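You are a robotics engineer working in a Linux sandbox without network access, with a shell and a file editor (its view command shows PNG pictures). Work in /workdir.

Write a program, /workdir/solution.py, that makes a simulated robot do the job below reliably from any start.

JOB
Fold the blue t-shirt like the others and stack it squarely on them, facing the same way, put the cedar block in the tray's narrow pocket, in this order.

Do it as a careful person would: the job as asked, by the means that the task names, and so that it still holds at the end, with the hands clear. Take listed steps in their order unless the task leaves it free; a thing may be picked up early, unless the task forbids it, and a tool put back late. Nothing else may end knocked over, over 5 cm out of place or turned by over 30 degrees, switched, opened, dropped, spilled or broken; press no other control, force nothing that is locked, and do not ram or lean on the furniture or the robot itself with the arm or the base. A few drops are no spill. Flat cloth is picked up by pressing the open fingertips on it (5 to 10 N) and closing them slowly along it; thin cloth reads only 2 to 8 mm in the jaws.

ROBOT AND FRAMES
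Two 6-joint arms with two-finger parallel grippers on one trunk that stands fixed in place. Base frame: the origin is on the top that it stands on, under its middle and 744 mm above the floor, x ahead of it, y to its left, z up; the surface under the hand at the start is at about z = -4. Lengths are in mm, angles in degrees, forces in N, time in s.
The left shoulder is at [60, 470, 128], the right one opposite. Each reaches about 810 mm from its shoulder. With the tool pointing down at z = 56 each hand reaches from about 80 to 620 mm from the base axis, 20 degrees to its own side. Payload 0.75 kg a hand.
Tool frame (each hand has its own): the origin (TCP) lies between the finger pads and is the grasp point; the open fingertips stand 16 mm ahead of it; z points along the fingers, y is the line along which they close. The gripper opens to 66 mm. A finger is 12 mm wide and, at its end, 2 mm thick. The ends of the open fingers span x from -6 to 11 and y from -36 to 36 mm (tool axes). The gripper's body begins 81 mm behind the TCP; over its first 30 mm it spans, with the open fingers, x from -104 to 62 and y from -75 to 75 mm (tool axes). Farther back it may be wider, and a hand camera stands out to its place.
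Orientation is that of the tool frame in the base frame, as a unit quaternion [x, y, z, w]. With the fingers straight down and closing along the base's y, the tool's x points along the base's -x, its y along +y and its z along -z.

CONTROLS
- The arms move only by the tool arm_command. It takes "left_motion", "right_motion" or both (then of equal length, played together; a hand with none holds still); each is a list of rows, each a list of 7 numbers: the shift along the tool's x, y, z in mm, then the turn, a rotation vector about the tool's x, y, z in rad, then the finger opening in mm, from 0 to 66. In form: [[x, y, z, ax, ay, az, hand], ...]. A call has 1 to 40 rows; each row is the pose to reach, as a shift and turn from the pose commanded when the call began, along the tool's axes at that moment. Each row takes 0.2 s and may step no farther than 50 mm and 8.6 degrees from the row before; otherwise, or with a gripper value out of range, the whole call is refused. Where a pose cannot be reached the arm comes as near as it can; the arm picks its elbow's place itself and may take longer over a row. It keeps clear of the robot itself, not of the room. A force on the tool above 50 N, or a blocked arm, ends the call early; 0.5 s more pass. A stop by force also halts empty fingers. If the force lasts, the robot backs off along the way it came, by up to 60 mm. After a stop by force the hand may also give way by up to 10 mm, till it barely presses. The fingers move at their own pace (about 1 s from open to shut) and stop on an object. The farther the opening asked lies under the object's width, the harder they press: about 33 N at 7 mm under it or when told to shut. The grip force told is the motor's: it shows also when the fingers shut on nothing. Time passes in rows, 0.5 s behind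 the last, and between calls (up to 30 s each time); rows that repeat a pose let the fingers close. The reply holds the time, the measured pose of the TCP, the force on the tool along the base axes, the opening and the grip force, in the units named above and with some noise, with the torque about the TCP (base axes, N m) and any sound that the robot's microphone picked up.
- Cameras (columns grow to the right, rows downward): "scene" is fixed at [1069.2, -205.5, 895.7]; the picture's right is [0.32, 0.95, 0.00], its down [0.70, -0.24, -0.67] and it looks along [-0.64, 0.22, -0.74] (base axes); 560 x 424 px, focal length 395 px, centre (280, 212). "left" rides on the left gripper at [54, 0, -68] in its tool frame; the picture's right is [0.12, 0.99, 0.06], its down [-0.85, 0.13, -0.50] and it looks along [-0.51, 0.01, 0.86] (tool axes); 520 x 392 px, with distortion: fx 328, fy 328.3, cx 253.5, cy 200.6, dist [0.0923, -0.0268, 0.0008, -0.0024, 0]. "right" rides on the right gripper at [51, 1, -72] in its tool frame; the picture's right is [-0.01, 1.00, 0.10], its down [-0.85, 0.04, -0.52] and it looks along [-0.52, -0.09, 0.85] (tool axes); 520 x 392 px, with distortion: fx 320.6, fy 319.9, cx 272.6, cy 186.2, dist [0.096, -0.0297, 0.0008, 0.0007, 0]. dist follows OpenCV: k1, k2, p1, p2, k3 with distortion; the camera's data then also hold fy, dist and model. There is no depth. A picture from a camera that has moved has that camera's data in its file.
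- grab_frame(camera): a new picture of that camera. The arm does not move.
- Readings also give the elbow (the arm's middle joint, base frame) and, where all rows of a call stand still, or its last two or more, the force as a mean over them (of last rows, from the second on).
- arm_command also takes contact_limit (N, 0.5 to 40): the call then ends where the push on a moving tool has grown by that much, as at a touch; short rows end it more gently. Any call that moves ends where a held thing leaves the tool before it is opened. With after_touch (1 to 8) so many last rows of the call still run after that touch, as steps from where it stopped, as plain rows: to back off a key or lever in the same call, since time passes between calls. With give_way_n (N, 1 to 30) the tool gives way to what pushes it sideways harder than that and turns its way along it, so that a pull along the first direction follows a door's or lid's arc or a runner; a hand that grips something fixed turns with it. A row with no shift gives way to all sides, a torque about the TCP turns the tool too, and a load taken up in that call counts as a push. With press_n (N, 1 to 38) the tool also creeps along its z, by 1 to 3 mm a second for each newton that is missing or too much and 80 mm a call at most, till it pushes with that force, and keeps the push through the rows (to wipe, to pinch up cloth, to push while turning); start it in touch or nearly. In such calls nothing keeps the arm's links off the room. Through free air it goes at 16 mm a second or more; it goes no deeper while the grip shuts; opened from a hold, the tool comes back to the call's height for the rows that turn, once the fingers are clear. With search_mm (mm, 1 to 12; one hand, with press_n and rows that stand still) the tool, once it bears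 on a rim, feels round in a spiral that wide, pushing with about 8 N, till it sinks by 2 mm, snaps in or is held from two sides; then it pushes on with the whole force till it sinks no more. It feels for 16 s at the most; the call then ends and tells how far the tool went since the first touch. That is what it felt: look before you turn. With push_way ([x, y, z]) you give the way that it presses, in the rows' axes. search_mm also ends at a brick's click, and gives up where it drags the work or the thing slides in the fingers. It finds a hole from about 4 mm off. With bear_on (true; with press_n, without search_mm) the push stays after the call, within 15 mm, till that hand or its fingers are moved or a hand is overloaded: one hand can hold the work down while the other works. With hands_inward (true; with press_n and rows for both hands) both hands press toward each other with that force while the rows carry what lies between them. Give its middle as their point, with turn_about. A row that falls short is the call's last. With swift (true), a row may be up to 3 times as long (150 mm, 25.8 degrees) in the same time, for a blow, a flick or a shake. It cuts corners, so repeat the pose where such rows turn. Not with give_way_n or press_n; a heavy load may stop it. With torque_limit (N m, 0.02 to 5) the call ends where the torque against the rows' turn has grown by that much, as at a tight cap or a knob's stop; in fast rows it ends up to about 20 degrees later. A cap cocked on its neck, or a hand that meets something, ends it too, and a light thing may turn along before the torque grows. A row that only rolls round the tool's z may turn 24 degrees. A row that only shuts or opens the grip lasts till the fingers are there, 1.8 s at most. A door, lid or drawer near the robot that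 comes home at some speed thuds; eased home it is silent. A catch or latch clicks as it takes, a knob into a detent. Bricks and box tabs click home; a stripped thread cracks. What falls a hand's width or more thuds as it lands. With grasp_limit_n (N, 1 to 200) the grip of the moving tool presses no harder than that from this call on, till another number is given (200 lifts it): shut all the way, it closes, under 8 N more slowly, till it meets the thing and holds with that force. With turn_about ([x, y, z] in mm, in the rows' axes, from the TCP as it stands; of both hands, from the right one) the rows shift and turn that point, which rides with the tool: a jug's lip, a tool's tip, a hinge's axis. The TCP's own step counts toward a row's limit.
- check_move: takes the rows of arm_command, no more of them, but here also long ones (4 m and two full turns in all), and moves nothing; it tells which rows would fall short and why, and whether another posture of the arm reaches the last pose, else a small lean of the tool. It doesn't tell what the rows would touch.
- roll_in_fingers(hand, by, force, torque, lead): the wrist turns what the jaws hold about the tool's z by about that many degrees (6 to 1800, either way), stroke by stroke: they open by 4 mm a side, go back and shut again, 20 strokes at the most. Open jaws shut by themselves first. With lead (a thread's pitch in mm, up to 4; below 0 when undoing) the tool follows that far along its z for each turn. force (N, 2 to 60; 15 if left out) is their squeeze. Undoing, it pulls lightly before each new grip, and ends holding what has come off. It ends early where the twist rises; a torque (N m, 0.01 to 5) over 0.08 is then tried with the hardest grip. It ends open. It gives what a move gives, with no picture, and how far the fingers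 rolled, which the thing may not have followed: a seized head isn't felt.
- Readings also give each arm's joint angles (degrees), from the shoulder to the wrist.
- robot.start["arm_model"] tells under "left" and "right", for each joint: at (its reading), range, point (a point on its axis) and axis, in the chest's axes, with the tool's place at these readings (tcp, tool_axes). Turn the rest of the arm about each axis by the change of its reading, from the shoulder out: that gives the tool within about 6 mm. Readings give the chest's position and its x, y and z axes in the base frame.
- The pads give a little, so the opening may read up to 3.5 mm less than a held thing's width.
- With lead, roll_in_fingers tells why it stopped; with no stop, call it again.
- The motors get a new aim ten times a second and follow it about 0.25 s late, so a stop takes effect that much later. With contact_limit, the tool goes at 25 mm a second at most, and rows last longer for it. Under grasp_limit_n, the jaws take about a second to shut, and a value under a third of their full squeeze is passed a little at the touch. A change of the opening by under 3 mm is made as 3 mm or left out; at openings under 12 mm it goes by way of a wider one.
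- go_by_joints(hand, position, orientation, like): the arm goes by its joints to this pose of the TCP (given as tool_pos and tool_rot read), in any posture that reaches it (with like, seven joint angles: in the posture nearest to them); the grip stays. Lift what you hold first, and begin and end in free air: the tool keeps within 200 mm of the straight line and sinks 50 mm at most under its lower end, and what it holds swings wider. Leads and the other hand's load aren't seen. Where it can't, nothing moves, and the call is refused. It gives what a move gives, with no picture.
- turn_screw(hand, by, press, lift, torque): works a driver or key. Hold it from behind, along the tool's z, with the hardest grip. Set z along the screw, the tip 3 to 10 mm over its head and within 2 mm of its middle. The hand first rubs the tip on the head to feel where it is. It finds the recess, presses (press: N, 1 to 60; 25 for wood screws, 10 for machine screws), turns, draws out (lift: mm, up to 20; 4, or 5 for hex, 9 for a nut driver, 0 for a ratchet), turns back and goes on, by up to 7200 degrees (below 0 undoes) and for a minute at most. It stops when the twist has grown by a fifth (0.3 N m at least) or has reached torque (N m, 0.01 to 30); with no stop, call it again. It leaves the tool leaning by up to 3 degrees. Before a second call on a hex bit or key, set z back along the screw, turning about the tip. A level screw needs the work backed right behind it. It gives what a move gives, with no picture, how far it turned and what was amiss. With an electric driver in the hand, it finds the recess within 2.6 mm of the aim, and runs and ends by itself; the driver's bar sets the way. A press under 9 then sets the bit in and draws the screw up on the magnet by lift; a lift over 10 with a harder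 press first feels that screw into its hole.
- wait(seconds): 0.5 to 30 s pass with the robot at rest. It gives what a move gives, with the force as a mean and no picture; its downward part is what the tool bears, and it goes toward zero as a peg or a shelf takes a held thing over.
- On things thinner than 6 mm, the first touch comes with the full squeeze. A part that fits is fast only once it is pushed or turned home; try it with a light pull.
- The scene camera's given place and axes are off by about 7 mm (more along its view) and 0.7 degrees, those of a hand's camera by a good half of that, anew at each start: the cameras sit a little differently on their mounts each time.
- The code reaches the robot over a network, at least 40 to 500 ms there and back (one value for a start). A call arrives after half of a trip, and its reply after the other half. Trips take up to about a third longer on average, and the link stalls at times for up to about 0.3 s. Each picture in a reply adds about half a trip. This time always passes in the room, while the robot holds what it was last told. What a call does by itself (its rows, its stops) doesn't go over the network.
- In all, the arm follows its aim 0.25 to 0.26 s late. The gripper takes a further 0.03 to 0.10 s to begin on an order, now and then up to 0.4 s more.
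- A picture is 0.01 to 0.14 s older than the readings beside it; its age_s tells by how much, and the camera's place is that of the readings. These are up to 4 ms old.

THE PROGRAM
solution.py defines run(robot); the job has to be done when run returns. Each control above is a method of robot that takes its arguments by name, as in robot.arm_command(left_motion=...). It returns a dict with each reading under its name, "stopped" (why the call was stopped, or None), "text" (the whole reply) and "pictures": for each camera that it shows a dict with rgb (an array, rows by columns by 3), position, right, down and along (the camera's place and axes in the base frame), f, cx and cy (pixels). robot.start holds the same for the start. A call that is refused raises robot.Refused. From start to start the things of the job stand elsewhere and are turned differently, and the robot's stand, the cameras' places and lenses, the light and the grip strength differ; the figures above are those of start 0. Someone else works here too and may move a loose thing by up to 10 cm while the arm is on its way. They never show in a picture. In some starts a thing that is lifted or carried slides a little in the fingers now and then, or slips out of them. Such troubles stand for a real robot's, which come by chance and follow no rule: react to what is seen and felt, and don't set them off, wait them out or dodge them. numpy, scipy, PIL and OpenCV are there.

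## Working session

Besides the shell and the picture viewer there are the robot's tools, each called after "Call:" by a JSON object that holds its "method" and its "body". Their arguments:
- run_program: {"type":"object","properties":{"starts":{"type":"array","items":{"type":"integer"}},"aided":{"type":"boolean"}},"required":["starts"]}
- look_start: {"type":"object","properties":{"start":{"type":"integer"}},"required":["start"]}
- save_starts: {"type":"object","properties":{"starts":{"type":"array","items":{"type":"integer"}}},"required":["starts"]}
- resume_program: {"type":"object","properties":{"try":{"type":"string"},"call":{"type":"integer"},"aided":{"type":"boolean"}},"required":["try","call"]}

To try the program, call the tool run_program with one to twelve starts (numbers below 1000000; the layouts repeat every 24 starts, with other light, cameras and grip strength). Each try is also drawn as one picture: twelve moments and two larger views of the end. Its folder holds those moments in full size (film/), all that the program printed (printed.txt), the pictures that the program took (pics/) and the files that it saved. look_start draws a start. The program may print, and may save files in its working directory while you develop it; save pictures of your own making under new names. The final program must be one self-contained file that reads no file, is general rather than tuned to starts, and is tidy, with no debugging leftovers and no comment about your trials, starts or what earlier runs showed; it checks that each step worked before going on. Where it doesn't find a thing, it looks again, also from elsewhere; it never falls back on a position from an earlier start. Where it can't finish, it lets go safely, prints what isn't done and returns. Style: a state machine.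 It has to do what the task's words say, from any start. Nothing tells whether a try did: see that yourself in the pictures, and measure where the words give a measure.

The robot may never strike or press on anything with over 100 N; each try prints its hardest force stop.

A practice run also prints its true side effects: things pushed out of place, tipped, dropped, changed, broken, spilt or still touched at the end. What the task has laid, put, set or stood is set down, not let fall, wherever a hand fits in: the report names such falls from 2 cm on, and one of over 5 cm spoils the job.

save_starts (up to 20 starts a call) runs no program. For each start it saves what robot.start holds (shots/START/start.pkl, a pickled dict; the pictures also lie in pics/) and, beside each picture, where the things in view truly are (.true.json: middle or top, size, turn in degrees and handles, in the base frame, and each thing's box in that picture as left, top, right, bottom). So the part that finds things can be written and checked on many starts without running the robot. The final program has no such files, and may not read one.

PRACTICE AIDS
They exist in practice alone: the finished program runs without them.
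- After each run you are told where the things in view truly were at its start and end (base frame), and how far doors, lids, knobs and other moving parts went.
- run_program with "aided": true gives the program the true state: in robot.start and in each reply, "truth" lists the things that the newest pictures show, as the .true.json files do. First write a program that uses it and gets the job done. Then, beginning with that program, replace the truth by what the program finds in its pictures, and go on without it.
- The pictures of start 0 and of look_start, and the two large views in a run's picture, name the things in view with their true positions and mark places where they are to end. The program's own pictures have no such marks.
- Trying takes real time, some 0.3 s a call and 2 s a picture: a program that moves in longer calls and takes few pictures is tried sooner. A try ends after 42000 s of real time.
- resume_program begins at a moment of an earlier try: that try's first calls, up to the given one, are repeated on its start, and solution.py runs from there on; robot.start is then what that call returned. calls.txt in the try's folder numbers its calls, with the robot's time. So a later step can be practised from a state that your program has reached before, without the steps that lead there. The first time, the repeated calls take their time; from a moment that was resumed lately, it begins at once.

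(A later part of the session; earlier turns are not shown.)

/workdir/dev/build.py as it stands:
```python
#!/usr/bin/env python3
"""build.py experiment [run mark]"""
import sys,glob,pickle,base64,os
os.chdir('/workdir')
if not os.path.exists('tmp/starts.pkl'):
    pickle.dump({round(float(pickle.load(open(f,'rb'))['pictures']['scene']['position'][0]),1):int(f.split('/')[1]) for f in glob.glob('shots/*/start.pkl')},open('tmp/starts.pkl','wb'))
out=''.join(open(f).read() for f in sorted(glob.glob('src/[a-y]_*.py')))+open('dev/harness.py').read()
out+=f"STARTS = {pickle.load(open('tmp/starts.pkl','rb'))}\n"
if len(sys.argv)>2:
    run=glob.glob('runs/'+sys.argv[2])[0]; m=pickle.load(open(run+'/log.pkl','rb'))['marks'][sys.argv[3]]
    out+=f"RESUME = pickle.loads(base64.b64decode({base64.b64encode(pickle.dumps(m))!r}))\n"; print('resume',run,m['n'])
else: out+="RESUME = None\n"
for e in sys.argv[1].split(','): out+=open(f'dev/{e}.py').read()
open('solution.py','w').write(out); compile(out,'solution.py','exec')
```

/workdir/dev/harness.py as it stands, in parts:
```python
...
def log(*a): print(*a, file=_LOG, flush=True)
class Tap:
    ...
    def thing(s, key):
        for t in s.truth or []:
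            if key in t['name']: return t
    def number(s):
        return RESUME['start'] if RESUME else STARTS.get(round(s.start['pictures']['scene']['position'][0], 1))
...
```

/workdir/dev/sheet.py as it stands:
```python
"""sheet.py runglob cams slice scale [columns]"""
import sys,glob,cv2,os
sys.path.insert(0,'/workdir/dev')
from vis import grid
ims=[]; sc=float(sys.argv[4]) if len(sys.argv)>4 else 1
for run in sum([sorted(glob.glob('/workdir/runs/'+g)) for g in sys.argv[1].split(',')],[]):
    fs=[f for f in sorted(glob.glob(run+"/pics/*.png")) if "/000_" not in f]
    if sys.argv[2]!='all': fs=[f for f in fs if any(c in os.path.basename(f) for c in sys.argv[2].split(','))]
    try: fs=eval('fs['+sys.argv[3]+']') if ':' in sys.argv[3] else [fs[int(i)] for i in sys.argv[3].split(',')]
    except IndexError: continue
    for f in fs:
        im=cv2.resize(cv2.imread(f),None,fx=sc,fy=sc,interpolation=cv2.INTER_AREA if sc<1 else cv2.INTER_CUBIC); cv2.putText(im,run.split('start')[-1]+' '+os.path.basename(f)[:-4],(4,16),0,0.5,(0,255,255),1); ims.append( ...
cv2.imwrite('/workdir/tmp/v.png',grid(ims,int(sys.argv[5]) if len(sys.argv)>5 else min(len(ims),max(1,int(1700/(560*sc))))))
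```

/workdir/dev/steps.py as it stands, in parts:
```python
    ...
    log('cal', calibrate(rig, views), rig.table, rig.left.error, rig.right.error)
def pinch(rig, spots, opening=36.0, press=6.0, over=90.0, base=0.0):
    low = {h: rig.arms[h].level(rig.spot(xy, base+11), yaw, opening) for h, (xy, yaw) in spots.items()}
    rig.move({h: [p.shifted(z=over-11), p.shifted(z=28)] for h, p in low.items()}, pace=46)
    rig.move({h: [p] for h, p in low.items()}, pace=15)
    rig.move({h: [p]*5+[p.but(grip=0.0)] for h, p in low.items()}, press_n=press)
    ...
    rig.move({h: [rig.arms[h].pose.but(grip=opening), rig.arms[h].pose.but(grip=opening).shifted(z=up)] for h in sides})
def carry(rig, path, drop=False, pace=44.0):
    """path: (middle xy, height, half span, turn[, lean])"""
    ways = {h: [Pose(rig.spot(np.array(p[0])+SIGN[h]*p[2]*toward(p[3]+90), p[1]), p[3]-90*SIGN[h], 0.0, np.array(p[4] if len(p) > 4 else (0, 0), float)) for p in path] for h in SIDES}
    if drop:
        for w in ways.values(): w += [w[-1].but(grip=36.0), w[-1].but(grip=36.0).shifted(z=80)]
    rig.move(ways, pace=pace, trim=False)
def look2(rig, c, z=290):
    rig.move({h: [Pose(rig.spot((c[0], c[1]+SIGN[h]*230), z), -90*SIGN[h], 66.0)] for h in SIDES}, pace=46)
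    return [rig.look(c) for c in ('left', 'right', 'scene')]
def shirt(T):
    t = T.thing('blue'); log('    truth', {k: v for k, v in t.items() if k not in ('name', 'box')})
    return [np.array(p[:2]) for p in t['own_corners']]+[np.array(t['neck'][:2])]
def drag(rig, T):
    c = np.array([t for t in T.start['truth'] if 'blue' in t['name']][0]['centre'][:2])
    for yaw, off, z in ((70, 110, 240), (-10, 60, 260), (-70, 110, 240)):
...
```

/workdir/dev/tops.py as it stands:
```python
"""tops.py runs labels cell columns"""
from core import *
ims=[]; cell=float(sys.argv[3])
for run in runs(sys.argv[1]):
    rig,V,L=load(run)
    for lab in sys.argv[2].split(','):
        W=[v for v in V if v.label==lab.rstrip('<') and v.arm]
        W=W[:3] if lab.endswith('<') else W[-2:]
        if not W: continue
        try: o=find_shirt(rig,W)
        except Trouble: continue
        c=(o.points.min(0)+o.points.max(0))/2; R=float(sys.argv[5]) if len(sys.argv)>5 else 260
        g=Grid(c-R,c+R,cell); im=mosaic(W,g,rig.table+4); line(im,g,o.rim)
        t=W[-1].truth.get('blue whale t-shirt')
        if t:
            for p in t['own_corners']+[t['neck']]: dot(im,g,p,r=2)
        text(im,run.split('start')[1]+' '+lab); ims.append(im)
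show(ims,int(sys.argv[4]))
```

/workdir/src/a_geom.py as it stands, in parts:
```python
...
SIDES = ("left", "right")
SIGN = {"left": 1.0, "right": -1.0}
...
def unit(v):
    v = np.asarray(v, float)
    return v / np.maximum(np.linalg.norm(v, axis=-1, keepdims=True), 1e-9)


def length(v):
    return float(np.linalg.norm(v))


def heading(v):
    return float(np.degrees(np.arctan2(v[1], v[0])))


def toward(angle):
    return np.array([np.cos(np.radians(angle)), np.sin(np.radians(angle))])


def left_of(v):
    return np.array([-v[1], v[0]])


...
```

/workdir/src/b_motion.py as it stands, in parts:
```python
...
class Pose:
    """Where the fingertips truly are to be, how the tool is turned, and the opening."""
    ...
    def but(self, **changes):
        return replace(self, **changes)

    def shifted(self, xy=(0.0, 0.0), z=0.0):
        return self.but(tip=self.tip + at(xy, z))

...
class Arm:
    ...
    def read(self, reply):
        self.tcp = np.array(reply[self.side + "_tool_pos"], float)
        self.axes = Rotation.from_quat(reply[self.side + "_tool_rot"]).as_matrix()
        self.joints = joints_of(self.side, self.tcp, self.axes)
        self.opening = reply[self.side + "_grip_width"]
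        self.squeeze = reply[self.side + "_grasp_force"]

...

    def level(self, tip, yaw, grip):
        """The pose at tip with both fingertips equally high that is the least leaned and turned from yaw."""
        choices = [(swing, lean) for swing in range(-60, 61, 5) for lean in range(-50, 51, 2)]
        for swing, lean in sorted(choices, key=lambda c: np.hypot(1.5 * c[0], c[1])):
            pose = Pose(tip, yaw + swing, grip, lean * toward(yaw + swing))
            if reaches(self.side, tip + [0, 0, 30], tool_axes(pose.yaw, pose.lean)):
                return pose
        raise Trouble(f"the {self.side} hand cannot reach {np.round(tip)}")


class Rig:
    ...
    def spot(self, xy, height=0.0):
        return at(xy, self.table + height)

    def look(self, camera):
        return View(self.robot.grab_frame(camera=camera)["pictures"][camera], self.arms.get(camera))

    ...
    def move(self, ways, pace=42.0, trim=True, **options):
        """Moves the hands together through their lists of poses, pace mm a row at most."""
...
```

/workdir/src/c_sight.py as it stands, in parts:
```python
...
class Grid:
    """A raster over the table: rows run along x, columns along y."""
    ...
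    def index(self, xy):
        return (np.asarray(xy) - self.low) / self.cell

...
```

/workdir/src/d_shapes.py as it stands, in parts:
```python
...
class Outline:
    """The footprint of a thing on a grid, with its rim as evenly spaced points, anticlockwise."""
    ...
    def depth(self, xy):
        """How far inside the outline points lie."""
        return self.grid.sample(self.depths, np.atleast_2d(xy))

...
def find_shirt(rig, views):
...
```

```bash
cd /workdir; for n in 0 1 5 9 13 23; do echo "-- $n"; sed -n '/== slide/,$p' runs/014_start$n/dev.txt | tail -n +8 | grep -v '^\[' | cut -c1-130 | sed -n '1p;4,9p'; tail -4 runs/014_start$n/dev.txt | head -1 | cut -c1-60; done; python3 dev/sheet.py '014*t0,014*t1,014*t5' right -6: 0.52 6
```

```text
-- 0
    tray ([557.0, -343.0, 4.0], 113.0, 0) ([608.0, -343.0, 30.0], [[741.0, -351.0, 26.0], [676.0, -228.0, 30.0], [488.0, -300.0, 3
    r [ 402.2 -378.5    2.9] d=[ 0.1 -2.4 -1.4] yaw=113 lean=[0. 0.] F=[0.5, -0.3, 3.9] w=4.7 g=32.8
    r [ 176.7 -138.5    5. ] d=[ 2.2  1.5 -0.3] yaw=90 lean=[0. 0.] F=[-1.1, -5.9, -3.0] w=4.7 g=32.7
    tray ([333.0, -170.0, 5.0], 89.0, 1) ([382.0, -195.0, 30.0], [[494.0, -119.0, 31.0], [288.0, -103.0, 23.0], [296.0, -291.0, 34
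    r [ 395.9 -369.5    4.1] d=[-6.2  6.7 -1.2] yaw=113 lean=[0. 0.] F=[-5.4, 0.3, -0.5] w=5.3 g=32.8
    r [ 478.2 -345.2  320.2] d=[ 1.2 -2.2  3. ] yaw=0 lean=[6. 2.] F=[-7.9, -3.6, -7.2] w=64.2 g=0.0
    tray ([547.0, -321.0, 4.0], 118.0, 0) ([600.0, -317.0, 29.0], [[734.0, -314.0, 26.0], [660.0, -194.0, 31.0], [474.0, -285.0, 2
[60] slide rows=20 t=84.5 real=124   
-- 1
    tray ([361.0, -322.0, 2.0], 88.0, 0) ([395.0, -324.0, 29.0], [[508.0, -395.0, 30.0], [510.0, -255.0, 30.0], [308.0, -229.0, 35
    r [ 236.6 -289.2    1.1] d=[ 0.5 -1.6 -2.1] yaw=88 lean=[0. 0.] F=[-2.2, -0.5, 6.8] w=48.8 g=0.0
    r [ 208.8 -143.7    3.5] d=[ 4.8 -3.7 -0.6] yaw=90 lean=[0. 0.] F=[-1.4, -7.1, -1.3] w=49.2 g=0.1
    tray ([332.0, -177.0, 3.0], 88.0, 0) ([366.0, -178.0, 30.0], [[479.0, -248.0, 30.0], [481.0, -109.0, 30.0], [279.0, -83.0, 36.
    r [ 232.5 -285.1    4.6] d=[-3.6  2.5  0.4] yaw=88 lean=[0. 0.] F=[2.7, 4.7, -5.1] w=49.2 g=0.1
    r [ 283.3 -320.9  317.8] d=[2.3 1.1 1.7] yaw=0 lean=[0. 0.] F=[-4.1, -2.0, -4.0] w=66.0 g=0.1
    tray ([355.0, -320.0, 2.0], 88.0, 0) ([389.0, -322.0, 29.0], [[501.0, -393.0, 30.0], [505.0, -253.0, 30.0], [303.0, -226.0, 35
[60] slide rows=16 t=79.7 real=87   
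-- 5
    tray ([401.0, -358.0, 6.0], 52.0, 0) ([423.0, -377.0, 33.0], [[557.0, -390.0, 34.0], [410.0, -249.0, 39.0], [296.0, -396.0, 39
    r [ 459.1 -267.8    3.8] d=[-0.5 -1.1 -1.8] yaw=-38 lean=[0. 0.] F=[-1.1, -0.7, 4.9] w=4.5 g=22.0
    r [326.4 -64.3   4.2] d=[ 6.4 -2.3 -2.4] yaw=0 lean=[0. 0.] F=[-3.5, -8.4, -1.2] w=4.5 g=21.1
    tray ([343.0, -171.0, 6.0], 90.0, 0) ([369.0, -173.0, 32.0], [[481.0, -243.0, 34.0], [484.0, -104.0, 34.0], [281.0, -79.0, 22.
    r [ 452.  -260.7    4.1] d=[-7.6  6.1 -2.5] yaw=-38 lean=[0. 0.] F=[1.3, 1.5, -2.2] w=4.5 g=20.9
    r [ 320.  -359.6  321.9] d=[-1.  -1.6  3.3] yaw=0 lean=[0. 0.] F=[-0.6, -0.2, -3.6] w=66.1 g=0.0
    tray ([398.0, -354.0, 6.0], 52.0, 0) ([422.0, -370.0, 32.0], [[558.0, -376.0, 34.0], [405.0, -245.0, 22.0], [295.0, -395.0, 39
[60] slide rows=11 t=103.4 real=141   
-- 9
    tray ([364.0, -339.0, 1.0], 92.0, 0) ([399.0, -339.0, 27.0], [[515.0, -402.0, 29.0], [510.0, -263.0, 28.0], [307.0, -248.0, 34
    r [ 201.  -315.9   -0.1] d=[-0.5 -1.2 -1.2] yaw=92 lean=[0. 0.] F=[-0.3, -0.6, 1.6] w=4.9 g=32.9
    r [ 173.1 -142.5    1.8] d=[ 4.6 -2.5 -0.3] yaw=90 lean=[0. 0.] F=[-1.3, -6.9, -3.0] w=5.2 g=33.3
    tray ([331.0, -181.0, 3.0], 86.0, 1) ([366.0, -185.0, 29.0], [[484.0, -120.0, 29.0], [283.0, -86.0, 36.0], [273.0, -272.0, 36.
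    r [ 198.2 -311.6    3.6] d=[-3.4  3.   1.5] yaw=92 lean=[0. 0.] F=[1.7, 5.9, -4.5] w=5.2 g=33.0
    r [ 285.7 -340.4  316.1] d=[ 1.7 -1.4  2. ] yaw=0 lean=[0. 0.] F=[-3.2, -2.2, -4.7] w=65.8 g=0.1
    tray ([359.0, -323.0, 1.0], 96.0, 0) ([394.0, -321.0, 27.0], [[515.0, -375.0, 29.0], [500.0, -237.0, 29.0], [295.0, -238.0, 34
[60] slide rows=17 t=91.2 real=94   
-- 13
    tray ([580.0, -376.0, 1.0], 71.0, 0) ([610.0, -388.0, 28.0], [[740.0, -356.0, 29.0], [555.0, -271.0, 34.0], [496.0, -448.0, 34
    r [ 478.  -308.8    1. ] d=[-1.6  0.9 -1.8] yaw=71 lean=[0. 0.] F=[-1.9, -0.5, 6.4] w=45.7 g=0.1
    r [ 225.6 -143.     8.6] d=[12.1 -3.   4.8] yaw=90 lean=[0. 0.] F=[2.2, -6.3, 0.8] w=52.2 g=0.1
    tray ([340.0, -182.0, 1.0], 88.0, 0) ([370.0, -187.0, 28.0], [[488.0, -123.0, 29.0], [287.0, -88.0, 18.0], [274.0, -274.0, 34.
    r [ 467.1 -291.3    8.1] d=[-12.6  18.4   4.3] yaw=71 lean=[0. 0.] F=[-11.8, 1.0, 10.3] w=52.2 g=0.0
    r [ 500.5 -382.8  310.8] d=[ 0.5 -6.8 -5. ] yaw=0 lean=[9. 2.] F=[-5.7, -1.4, -4.3] w=66.0 g=0.1
    tray ([575.0, -360.0, 1.0], 73.0, 0) ([603.0, -374.0, 28.0], [[733.0, -342.0, 29.0], [548.0, -257.0, 34.0], [488.0, -434.0, 34
[60] slide rows=14 t=102.2 real=153   
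-- 23
    tray ([396.0, -376.0, 0.0], 122.0, 0) ([426.0, -358.0, 27.0], [[559.0, -355.0, 28.0], [485.0, -237.0, 28.0], [302.0, -327.0, 3
    r [ 323.2 -280.9   -3.2] d=[-0.5 -1.8 -2.8] yaw=32 lean=[0. 0.] F=[0.6, -0.7, 1.1] w=4.8 g=32.6
    r [322.6 -50.4   1. ] d=[ 2.6 -0.9  0.4] yaw=0 lean=[0. 0.] F=[-2.8, -6.8, -2.4] w=5.1 g=33.0
    tray ([337.0, -174.0, 2.0], 90.0, 1) ([370.0, -176.0, 28.0], [[486.0, -108.0, 30.0], [281.0, -82.0, 35.0], [283.0, -270.0, 34.
    r [ 318.4 -274.    -1.1] d=[-5.3  5.1 -1.7] yaw=32 lean=[0. 0.] F=[3.0, 4.2, -4.8] w=5.1 g=32.5
    r [ 316.7 -376.9  317.4] d=[ 0.7 -0.9  4.8] yaw=0 lean=[0. 0.] F=[-2.6, 0.0, -3.9] w=65.4 g=0.2
    tray ([392.0, -369.0, 0.0], 122.0, 0) ([420.0, -350.0, 27.0], [[553.0, -344.0, 28.0], [478.0, -226.0, 28.0], [295.0, -320.0, 3
[60] slide rows=10 t=75.9 real=107   
```

View /workdir/tmp/v.png

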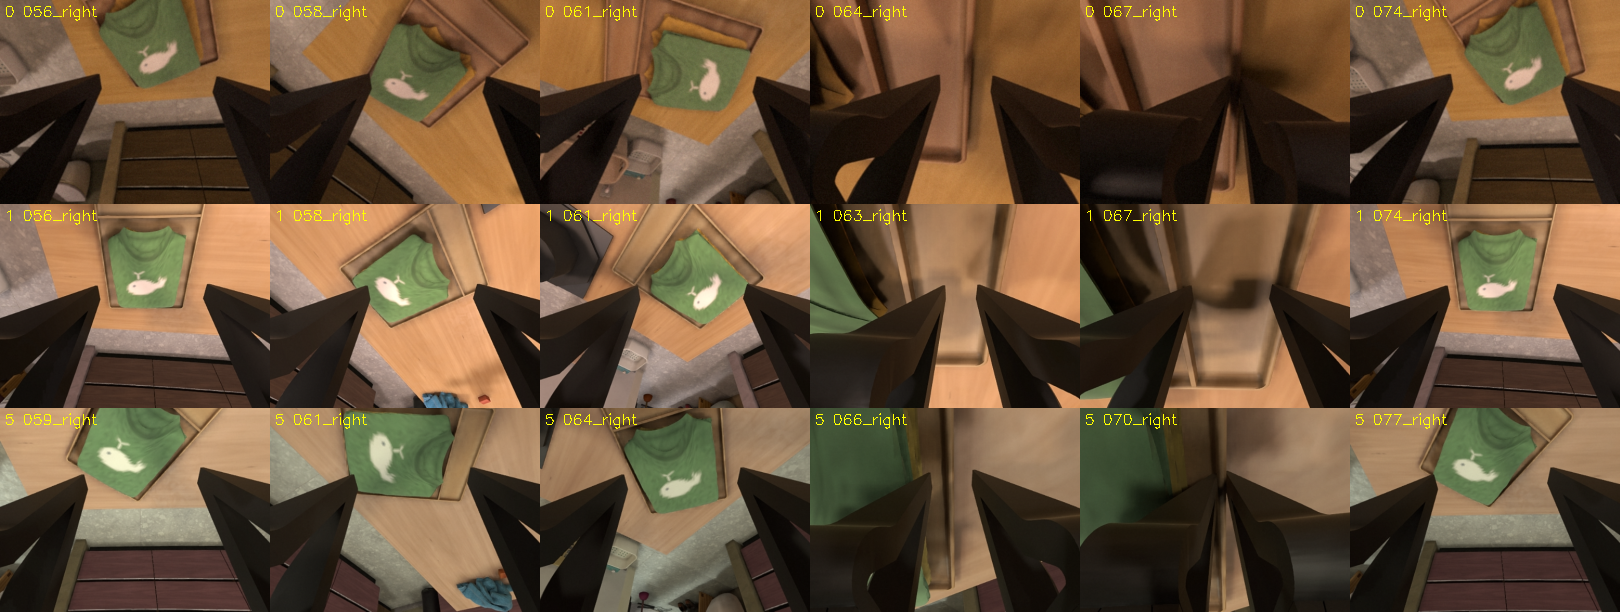

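```bash
cd /workdir && python3 - <<'E'
s=open('dev/steps.py').read()
a=s.index('def look2'); b=s.index('def shirt')
s=s[:a]+'''def look2(rig, c, z=290):
    V = []
    for w in (140, 250):
        rig.move({h: [Pose(rig.spot((c[0], c[1]+SIGN[h]*w), z), -90*SIGN[h], 66.0, np.array([0, -SIGN[h]*3.]))] for h in SIDES}, pace=46)
        V += [rig.look(h) for h in SIDES]
    rig.look('scene')
    return V
'''+s[b:]
s=s.replace("log('    truth', {k: v for k, v in t.items() if k not in ('name', 'box')})","log('    truth', np.array(t['own_corners']+[t['neck']]).astype(int).tolist(), t['top_z'], t['lies_open'])")
open('dev/steps.py','w').write(s)
s=open('dev/tops.py').read().replace('W[-2:]','W[-4:]'); open('dev/tops.py','w').write(s)
E
cat > dev/x4.py <<'E'
def spread(rig, T):
    rig.look('scene'); hl, hr, a, b, n = shirt(T)
    ua, ub = unit(n-a), unit(n-b)
    pinch(rig, {'right': (a+ua*12+left_of(ua)*5, heading(ua)+15), 'left': (b+ub*15-left_of(ub)*12, heading(ub))}, 44.0)
    y, w = 150, 222
    carry(rig, [((380, y), 190, 205, 0), ((300, y), 365, w, 0), ((170, y), 365, w, -6), ((130, y), 350, w, -6)]); rig.look('scene'); shirt(T)
    carry(rig, [((170, y), 300, w, -6), ((310, y), 170, w, -6), ((430, y), 60, w, -6), ((470, y), 14, w, -6)], drop=True)
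    look2(rig, (320, y-20)); shirt(T)
def relay(rig, T):
    rig.look('scene'); hl, hr, a, b, n = shirt(T)
    v = unit(hl-hr); u = -left_of(v); A = heading(u); k = T.number() % 3
    inset = (16, 16, 50)[k]
    pinch(rig, {'left': (hl+u*10-v*inset, A-90), 'right': (hr+u*10+v*inset, A+90)}, lean=(0, 0, 18)[k])
    w = length(rig.left.tip-rig.right.tip)/2+2
    P = lambda s, z: (np.array([140, 140])+toward(-10)*s, z, w, -10)
    carry(rig, [P(120, 170), P(250, 420), P(430, 430)], inward=(0, 0, 18)[k]); rig.look('scene'); shirt(T)
    carry(rig, [P(400, 385), P(100, 85), P(0, 12)] if k != 1 else [P(430, 400), P(330, 330), P(100, 100), P(0, 12)], drop=True, inward=(0, 0, 18)[k])
    look2(rig, (320, 100)); shirt(T)
def sides(rig, T):
    o = find_shirt(rig, look2(rig, (320, 100))); hl, hr, a, b, n = shirt(T)
    m = (hl+hr)/2; u = unit(n-m); v = left_of(u)
    def edge(p, d):
        q = p+np.arange(-60, 60)[:, None]*d
        return q[np.nonzero(o.depth(q) > 0)[0][-1]]
    hem, sh = edge(m-v*76, -u)+u*16, edge(n-v*88, u)-u*18
    A = heading(sh-hem)
    pinch(rig, {'left': (hem, A), 'right': (sh, A+180)})
    half = length(rig.left.tip-rig.right.tip)/2+2; log('half', half)
    def pts(c, A, sl, zl, sr, zr, lean=0, grip=0.0):
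        u = toward(A); v = left_of(u)
        return [Pose(rig.spot(c-u*half+v*sl, zl), A, grip, v*lean), Pose(rig.spot(c+u*half+v*sr, zr), A+180, grip, v*lean)]
    def go(P): rig.move({'left': [p[0] for p in P], 'right': [p[1] for p in P]}, trim=False, pace=44)
    c = np.array([320., 95]); B = -145
    go([pts((hem+sh)/2, A, 30, 120, 30, 120), pts(c, -35, -20, 320, -20, 340), pts(c, -70, 0, 320, 0, 350), pts(c, -110, -20, 320, -20, 350), pts(c, B, -60, 310, -60, 345)]); rig.look('scene'); shirt(T)
    go([pts(c, B, 168, 105, 198, 140)]); rig.look('scene'); shirt(T)
    go([pts(c, B, 30, 90, 25, 115, 5), pts(c, B, -45, 45, -55, 55, 10), pts(c, B, -71, 12, -83, 12, 12), pts(c, B, -71, 18, -83, 18, 12, 24.0), pts(c, B, -81, 90, -88, 90, 10, 24.0),
        pts(c, -120, 0, 200, 0, 200, 0, 66.0)])
    look2(rig, c); shirt(T)
def tray(T):
    t = T.thing('bamboo'); g = T.thing('green'); log('    tray', t and (t['centre'], t['yaw'], t['tilt']), g and (g['centre'], g['corners']))
    return np.array(t['centre'][:2]), t['yaw']-90, t['size']
def slide(rig, T):
    g = [t for t in T.start['truth']+T.truth if 'pocket' in t['name']]
    c = np.array(g[0]['top'][:2])+toward(g[0]['yaw']-90)*120 if g else np.array([430., -370])
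    rig.move({'right': [Pose(rig.spot(c-[110, 0], 330), 0, 66.0)]}, pace=46); rig.look('right')
    c, A, size = tray(T)
    rel, dy, w0, w1 = np.array([-size[1]/2+4, 30]), 90, 30.0, 0.0
    P = lambda c, A, z, w: Pose(rig.spot(c+toward(A)*rel[0]+toward(A+90)*rel[1], z), A+dy, w)
    rig.move({'right': [P(c, A, 110, w0), P(c, A, 30, w0)]})
    rig.move({'right': [P(c, A, 7, w0), P(c, A, 7, w1)]}, pace=15)
    d = np.array([355., -190])
    rig.move({'right': [P(c+(d-c)*s, A*(1-s)+25*s, 8, w1) for s in np.linspace(0.1, 1, 10)]}, pace=25)
    rig.move({'right': [P(d, 25, 8, w0), P(d, 25, 110, w0)]})
    for yaw in (25, 115):
        rig.move({'right': [Pose(rig.spot(d+toward(25)*20-toward(yaw)*70, 300), yaw, 66.0)]}); rig.look('right'); tray(T)
def stack(rig, T):
    rig.look('right'); d, W, size = tray(T); g = np.array(T.thing('green')['centre'][:2])
    o = find_shirt(rig, look2(rig, (320, 95))); hl, hr, a, b, n = shirt(T)
    w = np.linalg.eigh(np.cov(o.points.T))[1][:, 1]; w *= -np.sign(w@(n-o.middle)); v = left_of(w); A = heading(w)
    p = o.middle+w*(((o.points-o.middle)@w).min()+222)
    q = p+np.arange(-150, 150)[:, None]*v; q = q[o.depth(q) > 0]; log('width', len(q), 'length', np.ptp(o.points@w))
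    k = T.number() % 2; inset = (14, 24)[k]
    pinch(rig, {'left': (q[-inset], A-90), 'right': (q[inset], A+90)}, 40.0, 8.0, lean=28)
    half = length(rig.left.tip-rig.right.tip)/2+1
    P = lambda s, z: (g+toward(W)*s, z, half, W)
    carry(rig, [(p-w*20, 150, half, A), (p-w*50, 280, half, A), P(-130, 290)], inward=28); rig.look('scene'); shirt(T)
    carry(rig, [P(-100, 262), P(60, 100), P(102, 58)], inward=28, pace=35)
    rig.look('scene')
    rig.move({h: [a.pose.but(grip=24.0).shifted(z=4), a.pose.but(grip=24.0).shifted(toward(W+90)*SIGN[h]*35, 60)] for h, a in rig.arms.items()})
    look2(rig, g+[-20, 120], 250); shirt(T); tray(T)
STEPS = [gauge, drag, spread, relay, sides, slide, stack]
E
python3 - <<'E'
s=open('/workdir/dev/steps.py').read()
s=s.replace("over=90.0, base=0.0):","over=90.0, base=0.0, lean=0):").replace("yaw, opening) for h","yaw, opening, lean) for h")
s=s.replace("drop=False, pace=44.0):","drop=False, pace=44.0, inward=0):").replace("np.array(p[4] if len(p) > 4 else (0, 0), float))","inward*toward(p[3]-90*SIGN[h]))")
open('/workdir/dev/steps.py','w').write(s)
s=open('/workdir/src/b_motion.py').read()
s=s.replace('''    def level(self, tip, yaw, grip):
        """The pose at tip with both fingertips equally high that is the least leaned and turned from yaw."""
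        choices = [(swing, lean) for swing in range(-60, 61, 5) for lean in range(-50, 51, 2)]
        for swing, lean in sorted(choices, key=lambda c: np.hypot(1.5 * c[0], c[1])):''','''    def level(self, tip, yaw, grip, slant=0.0):
        """The pose at tip with both fingertips equally high that comes nearest to yaw and to the lean slant."""
        choices = [(swing, lean) for swing in range(-60, 61, 5) for lean in range(-34, 51, 2)]
        for swing, lean in sorted(choices, key=lambda c: np.hypot(1.5 * c[0], c[1] - slant)):''')
open('/workdir/src/b_motion.py','w').write(s)
E
python3 dev/build.py steps,x4 && cat >> dev/fake.py <<'E'
E
sed -i 's/^S.calibrate=.*/S.calibrate=lambda *a:0\nif os.path.exists("\/workdir\/tmp\/mock.py"): exec(open("\/workdir\/tmp\/mock.py").read())/' dev/fake.py
cat > tmp/mock.py <<'E'
cur={}
def _shirt(T):
    cur['l']=T.label; A=np.array
    return {'drag':[A([581,417.]),A([606,409.]),A([667,338.]),A([591,528.]),A([658,442.])],'spread':[0,0,A([340,-40.]),A([380,300.]),A([400,130.])],'relay':[A([200,300.]),A([180,20.]),0,0,0],
     'sides':[A([155,282.]),A([105,2.]),0,0,A([500,77.])],'stack':[0,0,0,0,A([170,-10.])]}[T.label]
def _find(rig,V):
    g=S.Grid((0,-330),(800,760),1.5); c,A,hw=((317,109),-10,142) if rig.robot.label=='sides' else ((320,95),35,86)
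    return S.Outline(g,(abs((g.xy-c)@S.toward(A))<190)&(abs((g.xy-c)@S.toward(A+90))<hw))
S.shirt=_shirt; S.find_shirt=_find
E
python3 dev/fake.py 4; sed -n '/== relay/,/== slide/p' tmp/dry/dev.txt | grep -v '^\[' | cut -c1-100 | grep -v "w=66" | head -40
```

```text
4
== relay 76
    l [212.1 282.6  28.5] d=[ 3.2 -0.7 -6.5] yaw=-94 lean=[0. 0.] F=[-0.3, -0.1, 0.6] w=36.0 g=0.0
    r [192.5  41.   30.9] d=[ 1.4  5.8 -4.1] yaw=86 lean=[0. 0.] F=[-0.2, -0.3, -0.1] w=36.0 g=0.0
    l [209.5 283.4   4.9] d=[ 0.6  0.1 -2.1] yaw=-94 lean=[0. 0.] F=[-0.3, -0.1, 0.6] w=36.0 g=0.0
    r [191.6  37.2   5.7] d=[ 0.5  2.  -1.3] yaw=86 lean=[0. 0.] F=[-0.2, -0.3, -0.1] w=36.0 g=0.0
    l [209.  283.3   6.4] d=[ 0.2  0.  -0.6] yaw=-94 lean=[0. 0.] F=[-0.3, -0.1, 0.6] w=3 g=0.0
    r [191.3  35.8   6.6] d=[ 0.1  0.6 -0.4] yaw=86 lean=[0. 0.] F=[-0.2, -0.3, -0.1] w=3 g=0.0
    l [584.4 191.9 438.2] d=[-0.9  2.4 12.2] yaw=-100 lean=[ 52. -28.] F=[-0.3, -0.1, 0.6] w=3 g=0.0
    r [541.  -64.2 442.6] d=[-0.6 -5.4 16.6] yaw=80 lean=[51. 44.] F=[-0.2, -0.3, -0.1] w=3 g=0.0
    l [163.3 256.8  99.2] d=[ 1.4 -7.3 11.2] yaw=-100 lean=[0. 0.] F=[-0.3, -0.1, 0.6] w=36.0 g=0.0
    r [115.9  20.3 109.3] d=[-2.2  4.4 21.3] yaw=80 lean=[0. 0.] F=[-0.2, -0.3, -0.1] w=36.0 g=0.0
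== sides 90
    l [134.7  62.3  31.2] d=[ 2.1 -2.1 -3.8] yaw=-12 lean=[0. 0.] F=[-0.3, -0.1, 0.6] w=36.0 g=0.0
    r [474.6   2.3  40.3] d=[4.6 9.4 5.3] yaw=173 lean=[26. -3.] F=[-0.2, -0.3, -0.1] w=36.0 g=0.0
    l [133.2  63.7   5.7] d=[ 0.6 -0.6 -1.3] yaw=-12 lean=[0. 0.] F=[-0.3, -0.1, 0.6] w=36.0 g=0.0
    r [469.2  -7.8   1.6] d=[-0.8 -0.7 -5.4] yaw=173 lean=[26. -3.] F=[-0.2, -0.3, -0.1] w=36.0 g=0.
    l [132.8  64.2   6.6] d=[ 0.2 -0.2 -0.4] yaw=-12 lean=[0. 0.] F=[-0.3, -0.1, 0.6] w=3 g=0.0
    r [469.8  -7.3   5.4] d=[-0.2 -0.2 -1.6] yaw=173 lean=[26. -3.] F=[-0.2, -0.3, -0.1] w=3 g=0.0
half 174.24613473430003
    l [430.3 248.3 316. ] d=[ 2.   4.2 10. ] yaw=-145 lean=[ 2. -1.] F=[-0.3, -0.1, 0.6] w=3 g=0.0
    r [135.7  41.7 350.7] d=[-7.2 -2.5  9.7] yaw=35 lean=[ 5. 29.] F=[-0.2, -0.3, -0.1] w=3 g=0.0
    l [562.7  54.1 119.1] d=[ 3.6 -3.2 18.1] yaw=-145 lean=[ 20. -17.] F=[-0.3, -0.1, 0.6] w=3 g=0.0
    r [ 288.5 -171.   137.7] d=[-2.3 -3.9  1.7] yaw=35 lean=[0. 0.] F=[-0.2, -0.3, -0.1] w=3 g=0.0
== slide 112
```

Call:
{"method": "run_program", "body": {"starts": [0,1,2,3,4,7,13,14,20,21], "aided": true}}

```text
start 0: the program ran to its end; ended at 195 s after 145 calls; force stops 0; side effects: linen tray was pushed out of place; picture: runs/015_start0/film.png
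truly, at the start (base frame, mm): blue whale t-shirt middle [613.0, 427.0, 26.0], its own corners (two of the hem, then the upper outer ends) [[581.0, 417.0, 4.0], [606.0, 409.0, -3.0], [667.0, 338.0, -3.0], [591.0, 528.0, -3.0]], the middle of its top edge [658.0, 442.0, -3.0], 21% lying open; cedar block middle [403.0, 456.0, 7.0], turned -170.0 degrees; tray's narrow pocket top [443.0, -392.0, 1.0], turned 113.0 degrees; bamboo wardrobe tray middle [557.0, -343.0, 4.0], turned 113.0 degrees; folded green t-shirt middle [608.0, -343.0, 30.0]; folded yellow t-shirt middle [590.0, -328.0, 10.0]
truly, at the end (base frame, mm): blue whale t-shirt middle [423.0, -189.0, 53.0], its own corners (two of the hem, then the upper outer ends) [[355.0, -265.0, 48.0], [331.0, -182.0, 60.0], [375.0, -232.0, 50.0], [377.0, -203.0, 51.0]], the middle of its top edge [325.0, -228.0, 43.0], 28% lying open; cedar block middle [403.0, 456.0, 7.0], turned -170.0 degrees; tray's narrow pocket top [242.0, -244.0, 1.0], turned 114.0 degrees; folded green t-shirt middle [407.0, -194.0, 28.0]; folded yellow t-shirt middle [388.0, -179.0, 10.0]; bamboo wardrobe tray middle [356.0, -194.0, 4.0], turned 114.0 degrees

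start 1: the program ran to its end; ended at 200 s after 145 calls; force stops 0; side effects: linen tray was pushed out of place; picture: runs/015_start1/film.png
truly, at the start (base frame, mm): blue whale t-shirt middle [586.0, 343.0, 25.0], its own corners (two of the hem, then the upper outer ends) [[553.0, 335.0, 3.0], [578.0, 326.0, -4.0], [637.0, 253.0, -5.0], [567.0, 445.0, -4.0]], the middle of its top edge [631.0, 357.0, -4.0], 21% lying open; cedar block middle [399.0, 393.0, 6.0], turned -162.0 degrees; tray's narrow pocket top [235.0, -319.0, -1.0], turned 88.0 degrees; folded green t-shirt middle [395.0, -324.0, 29.0]; folded yellow t-shirt middle [397.0, -322.0, 9.0]; bamboo wardrobe tray middle [361.0, -322.0, 2.0], turned 88.0 degrees
truly, at the end (base frame, mm): blue whale t-shirt middle [406.0, -212.0, 56.0], its own corners (two of the hem, then the upper outer ends) [[343.0, -290.0, 39.0], [349.0, -180.0, 45.0], [360.0, -227.0, 66.0], [367.0, -271.0, 41.0]], the middle of its top edge [288.0, -258.0, 44.0], 28% lying open; cedar block middle [399.0, 393.0, 6.0], turned -162.0 degrees; tray's narrow pocket top [239.0, -248.0, -1.0], turned 112.0 degrees; folded green t-shirt middle [388.0, -188.0, 28.0]; folded yellow t-shirt middle [389.0, -185.0, 9.0]; bamboo wardrobe tray middle [355.0, -200.0, 2.0], turned 112.0 degrees

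start 2: the program ran to its end; ended at 190 s after 145 calls; force stops 0; side effects: linen tray was pushed out of place; picture: runs/015_start2/film.png
truly, at the start (base frame, mm): blue whale t-shirt middle [549.0, 512.0, 26.0], its own corners (two of the hem, then the upper outer ends) [[520.0, 495.0, 4.0], [546.0, 493.0, -3.0], [621.0, 436.0, -4.0], [507.0, 606.0, -3.0]], the middle of its top edge [590.0, 535.0, -3.0], 21% lying open; cedar block middle [386.0, 394.0, 5.0], turned 167.0 degrees; tray's narrow pocket top [393.0, -342.0, 0.0], turned 98.0 degrees
truly, at the end (base frame, mm): blue whale t-shirt middle [421.0, -191.0, 56.0], its own corners (two of the hem, then the upper outer ends) [[334.0, -267.0, 46.0], [349.0, -136.0, 45.0], [376.0, -230.0, 58.0], [370.0, -186.0, 45.0]], the middle of its top edge [326.0, -248.0, 43.0], 28% lying open; cedar block middle [386.0, 394.0, 5.0], turned 167.0 degrees; tray's narrow pocket top [244.0, -244.0, 0.0], turned 112.0 degrees; folded green t-shirt middle [394.0, -186.0, 29.0]; folded yellow t-shirt middle [394.0, -183.0, 10.0]; bamboo wardrobe tray middle [360.0, -197.0, 3.0], turned 112.0 degrees

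start 3: the program ran to its end; ended at 126 s after 83 calls; force stops 0; side effects: child tee is still touched; picture: runs/015_start3/film.png
truly, at the start (base frame, mm): blue whale t-shirt middle [405.0, 506.0, 22.0], its own corners (two of the hem, then the upper outer ends) [[376.0, 488.0, 0.0], [403.0, 487.0, -7.0], [480.0, 434.0, -7.0], [356.0, 597.0, -7.0]], the middle of its top edge [444.0, 532.0, -7.0], 22% lying open; cedar block middle [215.0, 395.0, 3.0], turned -7.0 degrees; tray's narrow pocket top [382.0, -286.0, -3.0], turned 67.0 degrees; folded green t-shirt middle [525.0, -346.0, 26.0]; bamboo wardrobe tray middle [495.0, -333.0, 0.0], turned 67.0 degrees; folded yellow t-shirt middle [528.0, -345.0, 6.0]
truly, at the end (base frame, mm): blue whale t-shirt middle [339.0, 46.0, 15.0], its own corners (two of the hem, then the upper outer ends) [[244.0, 260.0, 54.0], [217.0, 18.0, 46.0], [407.0, -111.0, -7.0], [459.0, 129.0, -7.0]], the middle of its top edge [481.0, -37.0, -7.0], 50% lying open; cedar block middle [215.0, 395.0, 3.0], turned -7.0 degrees; tray's narrow pocket top [382.0, -286.0, -3.0], turned 67.0 degrees; tug deck middle [353.0, 366.0, -291.0], turned 15.0 degrees; tug deck board middle [364.0, 322.0, -310.0], turned -75.0 degrees; white tug cabin middle [452.0, 274.0, -288.0], turned 15.0 degrees; bamboo wardrobe tray middle [495.0, -333.0, 0.0], turned 67.0 degrees
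s.items()}, options)
  File "solution.py", line 278, in _send
    raise Trouble(f"a move ended early: {reply['stopped'] or 'out of reach'}")
<run_path>.Trouble: a move ended early: stopped in row 15 (left hand): the arm was blocked (hand on the other arm); the commanded pose is now the measured one

start 4: the program ran to its end; ended at 189 s after 145 calls; force stops 0; side effects: linen tray was pushed out of place; picture: runs/015_start4/film.png
truly, at the start (base frame, mm): blue whale t-shirt middle [507.0, 362.0, 27.0], its own corners (two of the hem, then the upper outer ends) [[475.0, 353.0, 5.0], [500.0, 344.0, -2.0], [559.0, 271.0, -2.0], [488.0, 464.0, -2.0]], the middle of its top edge [553.0, 375.0, -2.0], 21% lying open; cedar block middle [326.0, 426.0, 7.0], turned -29.0 degrees; tray's narrow pocket top [164.0, -270.0, 1.0], turned 86.0 degrees; folded green t-shirt middle [321.0, -283.0, 31.0]; folded yellow t-shirt middle [323.0, -280.0, 11.0]; bamboo wardrobe tray middle [288.0, -279.0, 4.0], turned 86.0 degrees
truly, at the end (base frame, mm): blue whale t-shirt middle [395.0, -186.0, 50.0], its own corners (two of the hem, then the upper outer ends) [[368.0, -297.0, 21.0], [302.0, -133.0, 44.0], [334.0, -184.0, 51.0], [362.0, -271.0, 45.0]], the middle of its top edge [273.0, -216.0, 44.0], 36% lying open; cedar block middle [326.0, 426.0, 7.0], turned -29.0 degrees; tray's narrow pocket top [246.0, -243.0, 1.0], turned 114.0 degrees; folded green t-shirt middle [391.0, -181.0, 30.0]; folded yellow t-shirt middle [392.0, -178.0, 11.0]; bamboo wardrobe tray middle [360.0, -193.0, 4.0], turned 114.0 degrees

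start 7: the program ran to its end; ended at 196 s after 145 calls; force stops 0; side effects: linen tray was pushed out of place; picture: runs/015_start7/film.png
truly, at the start (base frame, mm): blue whale t-shirt middle [611.0, 355.0, 28.0], its own corners (two of the hem, then the upper outer ends) [[582.0, 336.0, 6.0], [609.0, 335.0, -1.0], [688.0, 285.0, -2.0], [560.0, 445.0, -1.0]], the middle of its top edge [649.0, 382.0, -1.0], 21% lying open; cedar block middle [449.0, 430.0, 8.0], turned 146.0 degrees; tray's narrow pocket top [327.0, -396.0, 2.0], turned 88.0 degrees
truly, at the end (base frame, mm): blue whale t-shirt middle [393.0, -194.0, 53.0], its own corners (two of the hem, then the upper outer ends) [[332.0, -311.0, 40.0], [309.0, -131.0, 44.0], [329.0, -193.0, 48.0], [325.0, -237.0, 43.0]], the middle of its top edge [302.0, -253.0, 43.0], 30% lying open; cedar block middle [449.0, 430.0, 8.0], turned 146.0 degrees; tray's narrow pocket top [244.0, -241.0, 2.0], turned 113.0 degrees; folded green t-shirt middle [384.0, -183.0, 31.0]; folded yellow t-shirt middle [385.0, -180.0, 12.0]; bamboo wardrobe tray middle [354.0, -195.0, 5.0], turned 113.0 degrees

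start 13: the program ran to its end; ended at 235 s after 145 calls; force stops 0; side effects: linen tray was pushed out of place; picture: runs/015_start13/film.png
truly, at the start (base frame, mm): blue whale t-shirt middle [484.0, 461.0, 24.0], its own corners (two of the hem, then the upper outer ends) [[453.0, 447.0, 2.0], [479.0, 443.0, -5.0], [549.0, 380.0, -5.0], [449.0, 559.0, -5.0]], the middle of its top edge [526.0, 482.0, -5.0], 21% lying open; cedar block middle [335.0, 424.0, 5.0], turned 54.0 degrees; tray's narrow pocket top [468.0, -338.0, -2.0], turned 71.0 degrees; folded green t-shirt middle [610.0, -388.0, 28.0]; bamboo wardrobe tray middle [580.0, -376.0, 1.0], turned 71.0 degrees; folded yellow t-shirt middle [613.0, -386.0, 8.0]
truly, at the end (base frame, mm): blue whale t-shirt middle [418.0, -199.0, 50.0], its own corners (two of the hem, then the upper outer ends) [[354.0, -277.0, 44.0], [351.0, -133.0, 21.0], [350.0, -192.0, 44.0], [346.0, -232.0, 43.0]], the middle of its top edge [312.0, -231.0, 43.0], 31% lying open; cedar block middle [335.0, 424.0, 5.0], turned 54.0 degrees; tray's narrow pocket top [253.0, -257.0, -2.0], turned 106.0 degrees; folded green t-shirt middle [399.0, -218.0, 26.0]; folded yellow t-shirt middle [400.0, -215.0, 8.0]; bamboo wardrobe tray middle [367.0, -224.0, 1.0], turned 106.0 degrees

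start 14: the program ran to its end; ended at 216 s after 145 calls; force stops 0; side effects: linen tray was pushed out of place; picture: runs/015_start14/film.png
truly, at the start (base frame, mm): blue whale t-shirt middle [610.0, 398.0, 22.0], its own corners (two of the hem, then the upper outer ends) [[577.0, 390.0, 0.0], [602.0, 380.0, -7.0], [660.0, 307.0, -7.0], [592.0, 500.0, -7.0]], the middle of its top edge [655.0, 411.0, -7.0], 21% lying open; cedar block middle [409.0, 403.0, 3.0], turned -41.0 degrees; tray's narrow pocket top [292.0, -483.0, -3.0], turned 117.0 degrees
truly, at the end (base frame, mm): blue whale t-shirt middle [411.0, -214.0, 47.0], its own corners (two of the hem, then the upper outer ends) [[415.0, -277.0, 9.0], [351.0, -201.0, 38.0], [333.0, -186.0, 37.0], [400.0, -312.0, 9.0]], the middle of its top edge [295.0, -258.0, 40.0], 35% lying open; cedar block middle [409.0, 403.0, 3.0], turned -41.0 degrees; tray's narrow pocket top [239.0, -251.0, -3.0], turned 113.0 degrees; folded green t-shirt middle [389.0, -188.0, 25.0]; folded yellow t-shirt middle [390.0, -185.0, 6.0]; bamboo wardrobe tray middle [357.0, -201.0, 0.0], turned 113.0 degrees

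start 20: the program ran to its end; ended at 229 s after 145 calls; force stops 0; side effects: linen tray was pushed out of place; picture: runs/015_start20/film.png
truly, at the start (base frame, mm): blue whale t-shirt middle [381.0, 499.0, 28.0], its own corners (two of the hem, then the upper outer ends) [[355.0, 477.0, 6.0], [381.0, 480.0, -1.0], [466.0, 439.0, -1.0], [320.0, 583.0, 0.0]], the middle of its top edge [416.0, 530.0, 0.0], 21% lying open; cedar block middle [171.0, 365.0, 9.0], turned -90.0 degrees; tray's narrow pocket top [309.0, -424.0, 3.0], turned 102.0 degrees; folded green t-shirt middle [466.0, -400.0, 32.0]; folded yellow t-shirt middle [468.0, -397.0, 13.0]; bamboo wardrobe tray middle [430.0, -399.0, 6.0], turned 102.0 degrees
truly, at the end (base frame, mm): blue whale t-shirt middle [421.0, -178.0, 57.0], its own corners (two of the hem, then the upper outer ends) [[351.0, -265.0, 50.0], [325.0, -136.0, 43.0], [372.0, -206.0, 59.0], [366.0, -205.0, 49.0]], the middle of its top edge [315.0, -221.0, 46.0], 30% lying open; cedar block middle [171.0, 365.0, 9.0], turned -90.0 degrees; tray's narrow pocket top [251.0, -243.0, 3.0], turned 114.0 degrees; folded green t-shirt middle [399.0, -187.0, 31.0]; folded yellow t-shirt middle [400.0, -184.0, 12.0]; bamboo wardrobe tray middle [363.0, -193.0, 6.0], turned 114.0 degrees

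start 21: the program ran to its end; ended at 228 s after 145 calls; force stops 0; side effects: linen tray was pushed out of place; picture: runs/015_start21/film.png
truly, at the start (base frame, mm): blue whale t-shirt middle [593.0, 334.0, 26.0], its own corners (two of the hem, then the upper outer ends) [[562.0, 321.0, 4.0], [588.0, 315.0, -3.0], [655.0, 250.0, -3.0], [561.0, 432.0, -3.0]], the middle of its top edge [636.0, 353.0, -3.0], 21% lying open; cedar block middle [419.0, 431.0, 7.0], turned -179.0 degrees; tray's narrow pocket top [323.0, -448.0, 1.0], turned 90.0 degrees
truly, at the end (base frame, mm): blue whale t-shirt middle [395.0, -217.0, 53.0], its own corners (two of the hem, then the upper outer ends) [[318.0, -288.0, 53.0], [300.0, -164.0, 45.0], [331.0, -237.0, 52.0], [347.0, -227.0, 46.0]], the middle of its top edge [296.0, -264.0, 45.0], 29% lying open; cedar block middle [419.0, 431.0, 7.0], turned -179.0 degrees; tray's narrow pocket top [231.0, -260.0, 1.0], turned 107.0 degrees; folded green t-shirt middle [382.0, -219.0, 29.0]; folded yellow t-shirt middle [383.0, -216.0, 10.0]; bamboo wardrobe tray middle [359.0, -221.0, 4.0], turned 107.0 degrees
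```

```bash
cd /workdir; grep -h -A3 Traceback runs/015*/dev.txt | head; grep "Trouble\|width\|half" runs/015*/dev.txt | cut -c6-200; python3 dev/tops.py '015*' 'spread,relay,sides' 2 6
```

```text
Traceback (most recent call last):
  File "solution.py", line 651, in run
    T.mark(step.__name__); step(rig, T)
                           ~~~~^^^^^^^^
015_start0/dev.txt:half 194.7615360952163
015_start0/dev.txt:width 177 length 448.4743962865685
015_start1/dev.txt:half 186.60768643864267
015_start1/dev.txt:width 162 length 435.30502557202965
015_start13/dev.txt:half 169.0283459158185
015_start13/dev.txt:width 175 length 442.8896046386957
015_start14/dev.txt:half 186.73523721014612
015_start14/dev.txt:width 186 length 437.68058015830854
015_start2/dev.txt:half 181.83636288430924
015_start2/dev.txt:width 177 length 449.71699694408744
015_start20/dev.txt:half 193.08839441761475
015_start20/dev.txt:width 186 length 448.30699642032914
015_start21/dev.txt:half 190.649213252044
015_start21/dev.txt:width 185 length 437.9643606200961
015_start3/dev.txt:    raise Trouble(f"a move ended early: {reply['stopped'] or 'out of reach'}")
015_start3/dev.txt:<run_path>.Trouble: a move ended early: stopped in row 15 (left hand): the arm was blocked (hand on the other arm); the commanded pose is now the measured one
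015_start4/dev.txt:half 191.1252359592046
015_start4/dev.txt:width 174 length 443.117768685256
015_start7/dev.txt:half 188.23781946813963
015_start7/dev.txt:width 172 length 441.0234703497615
```

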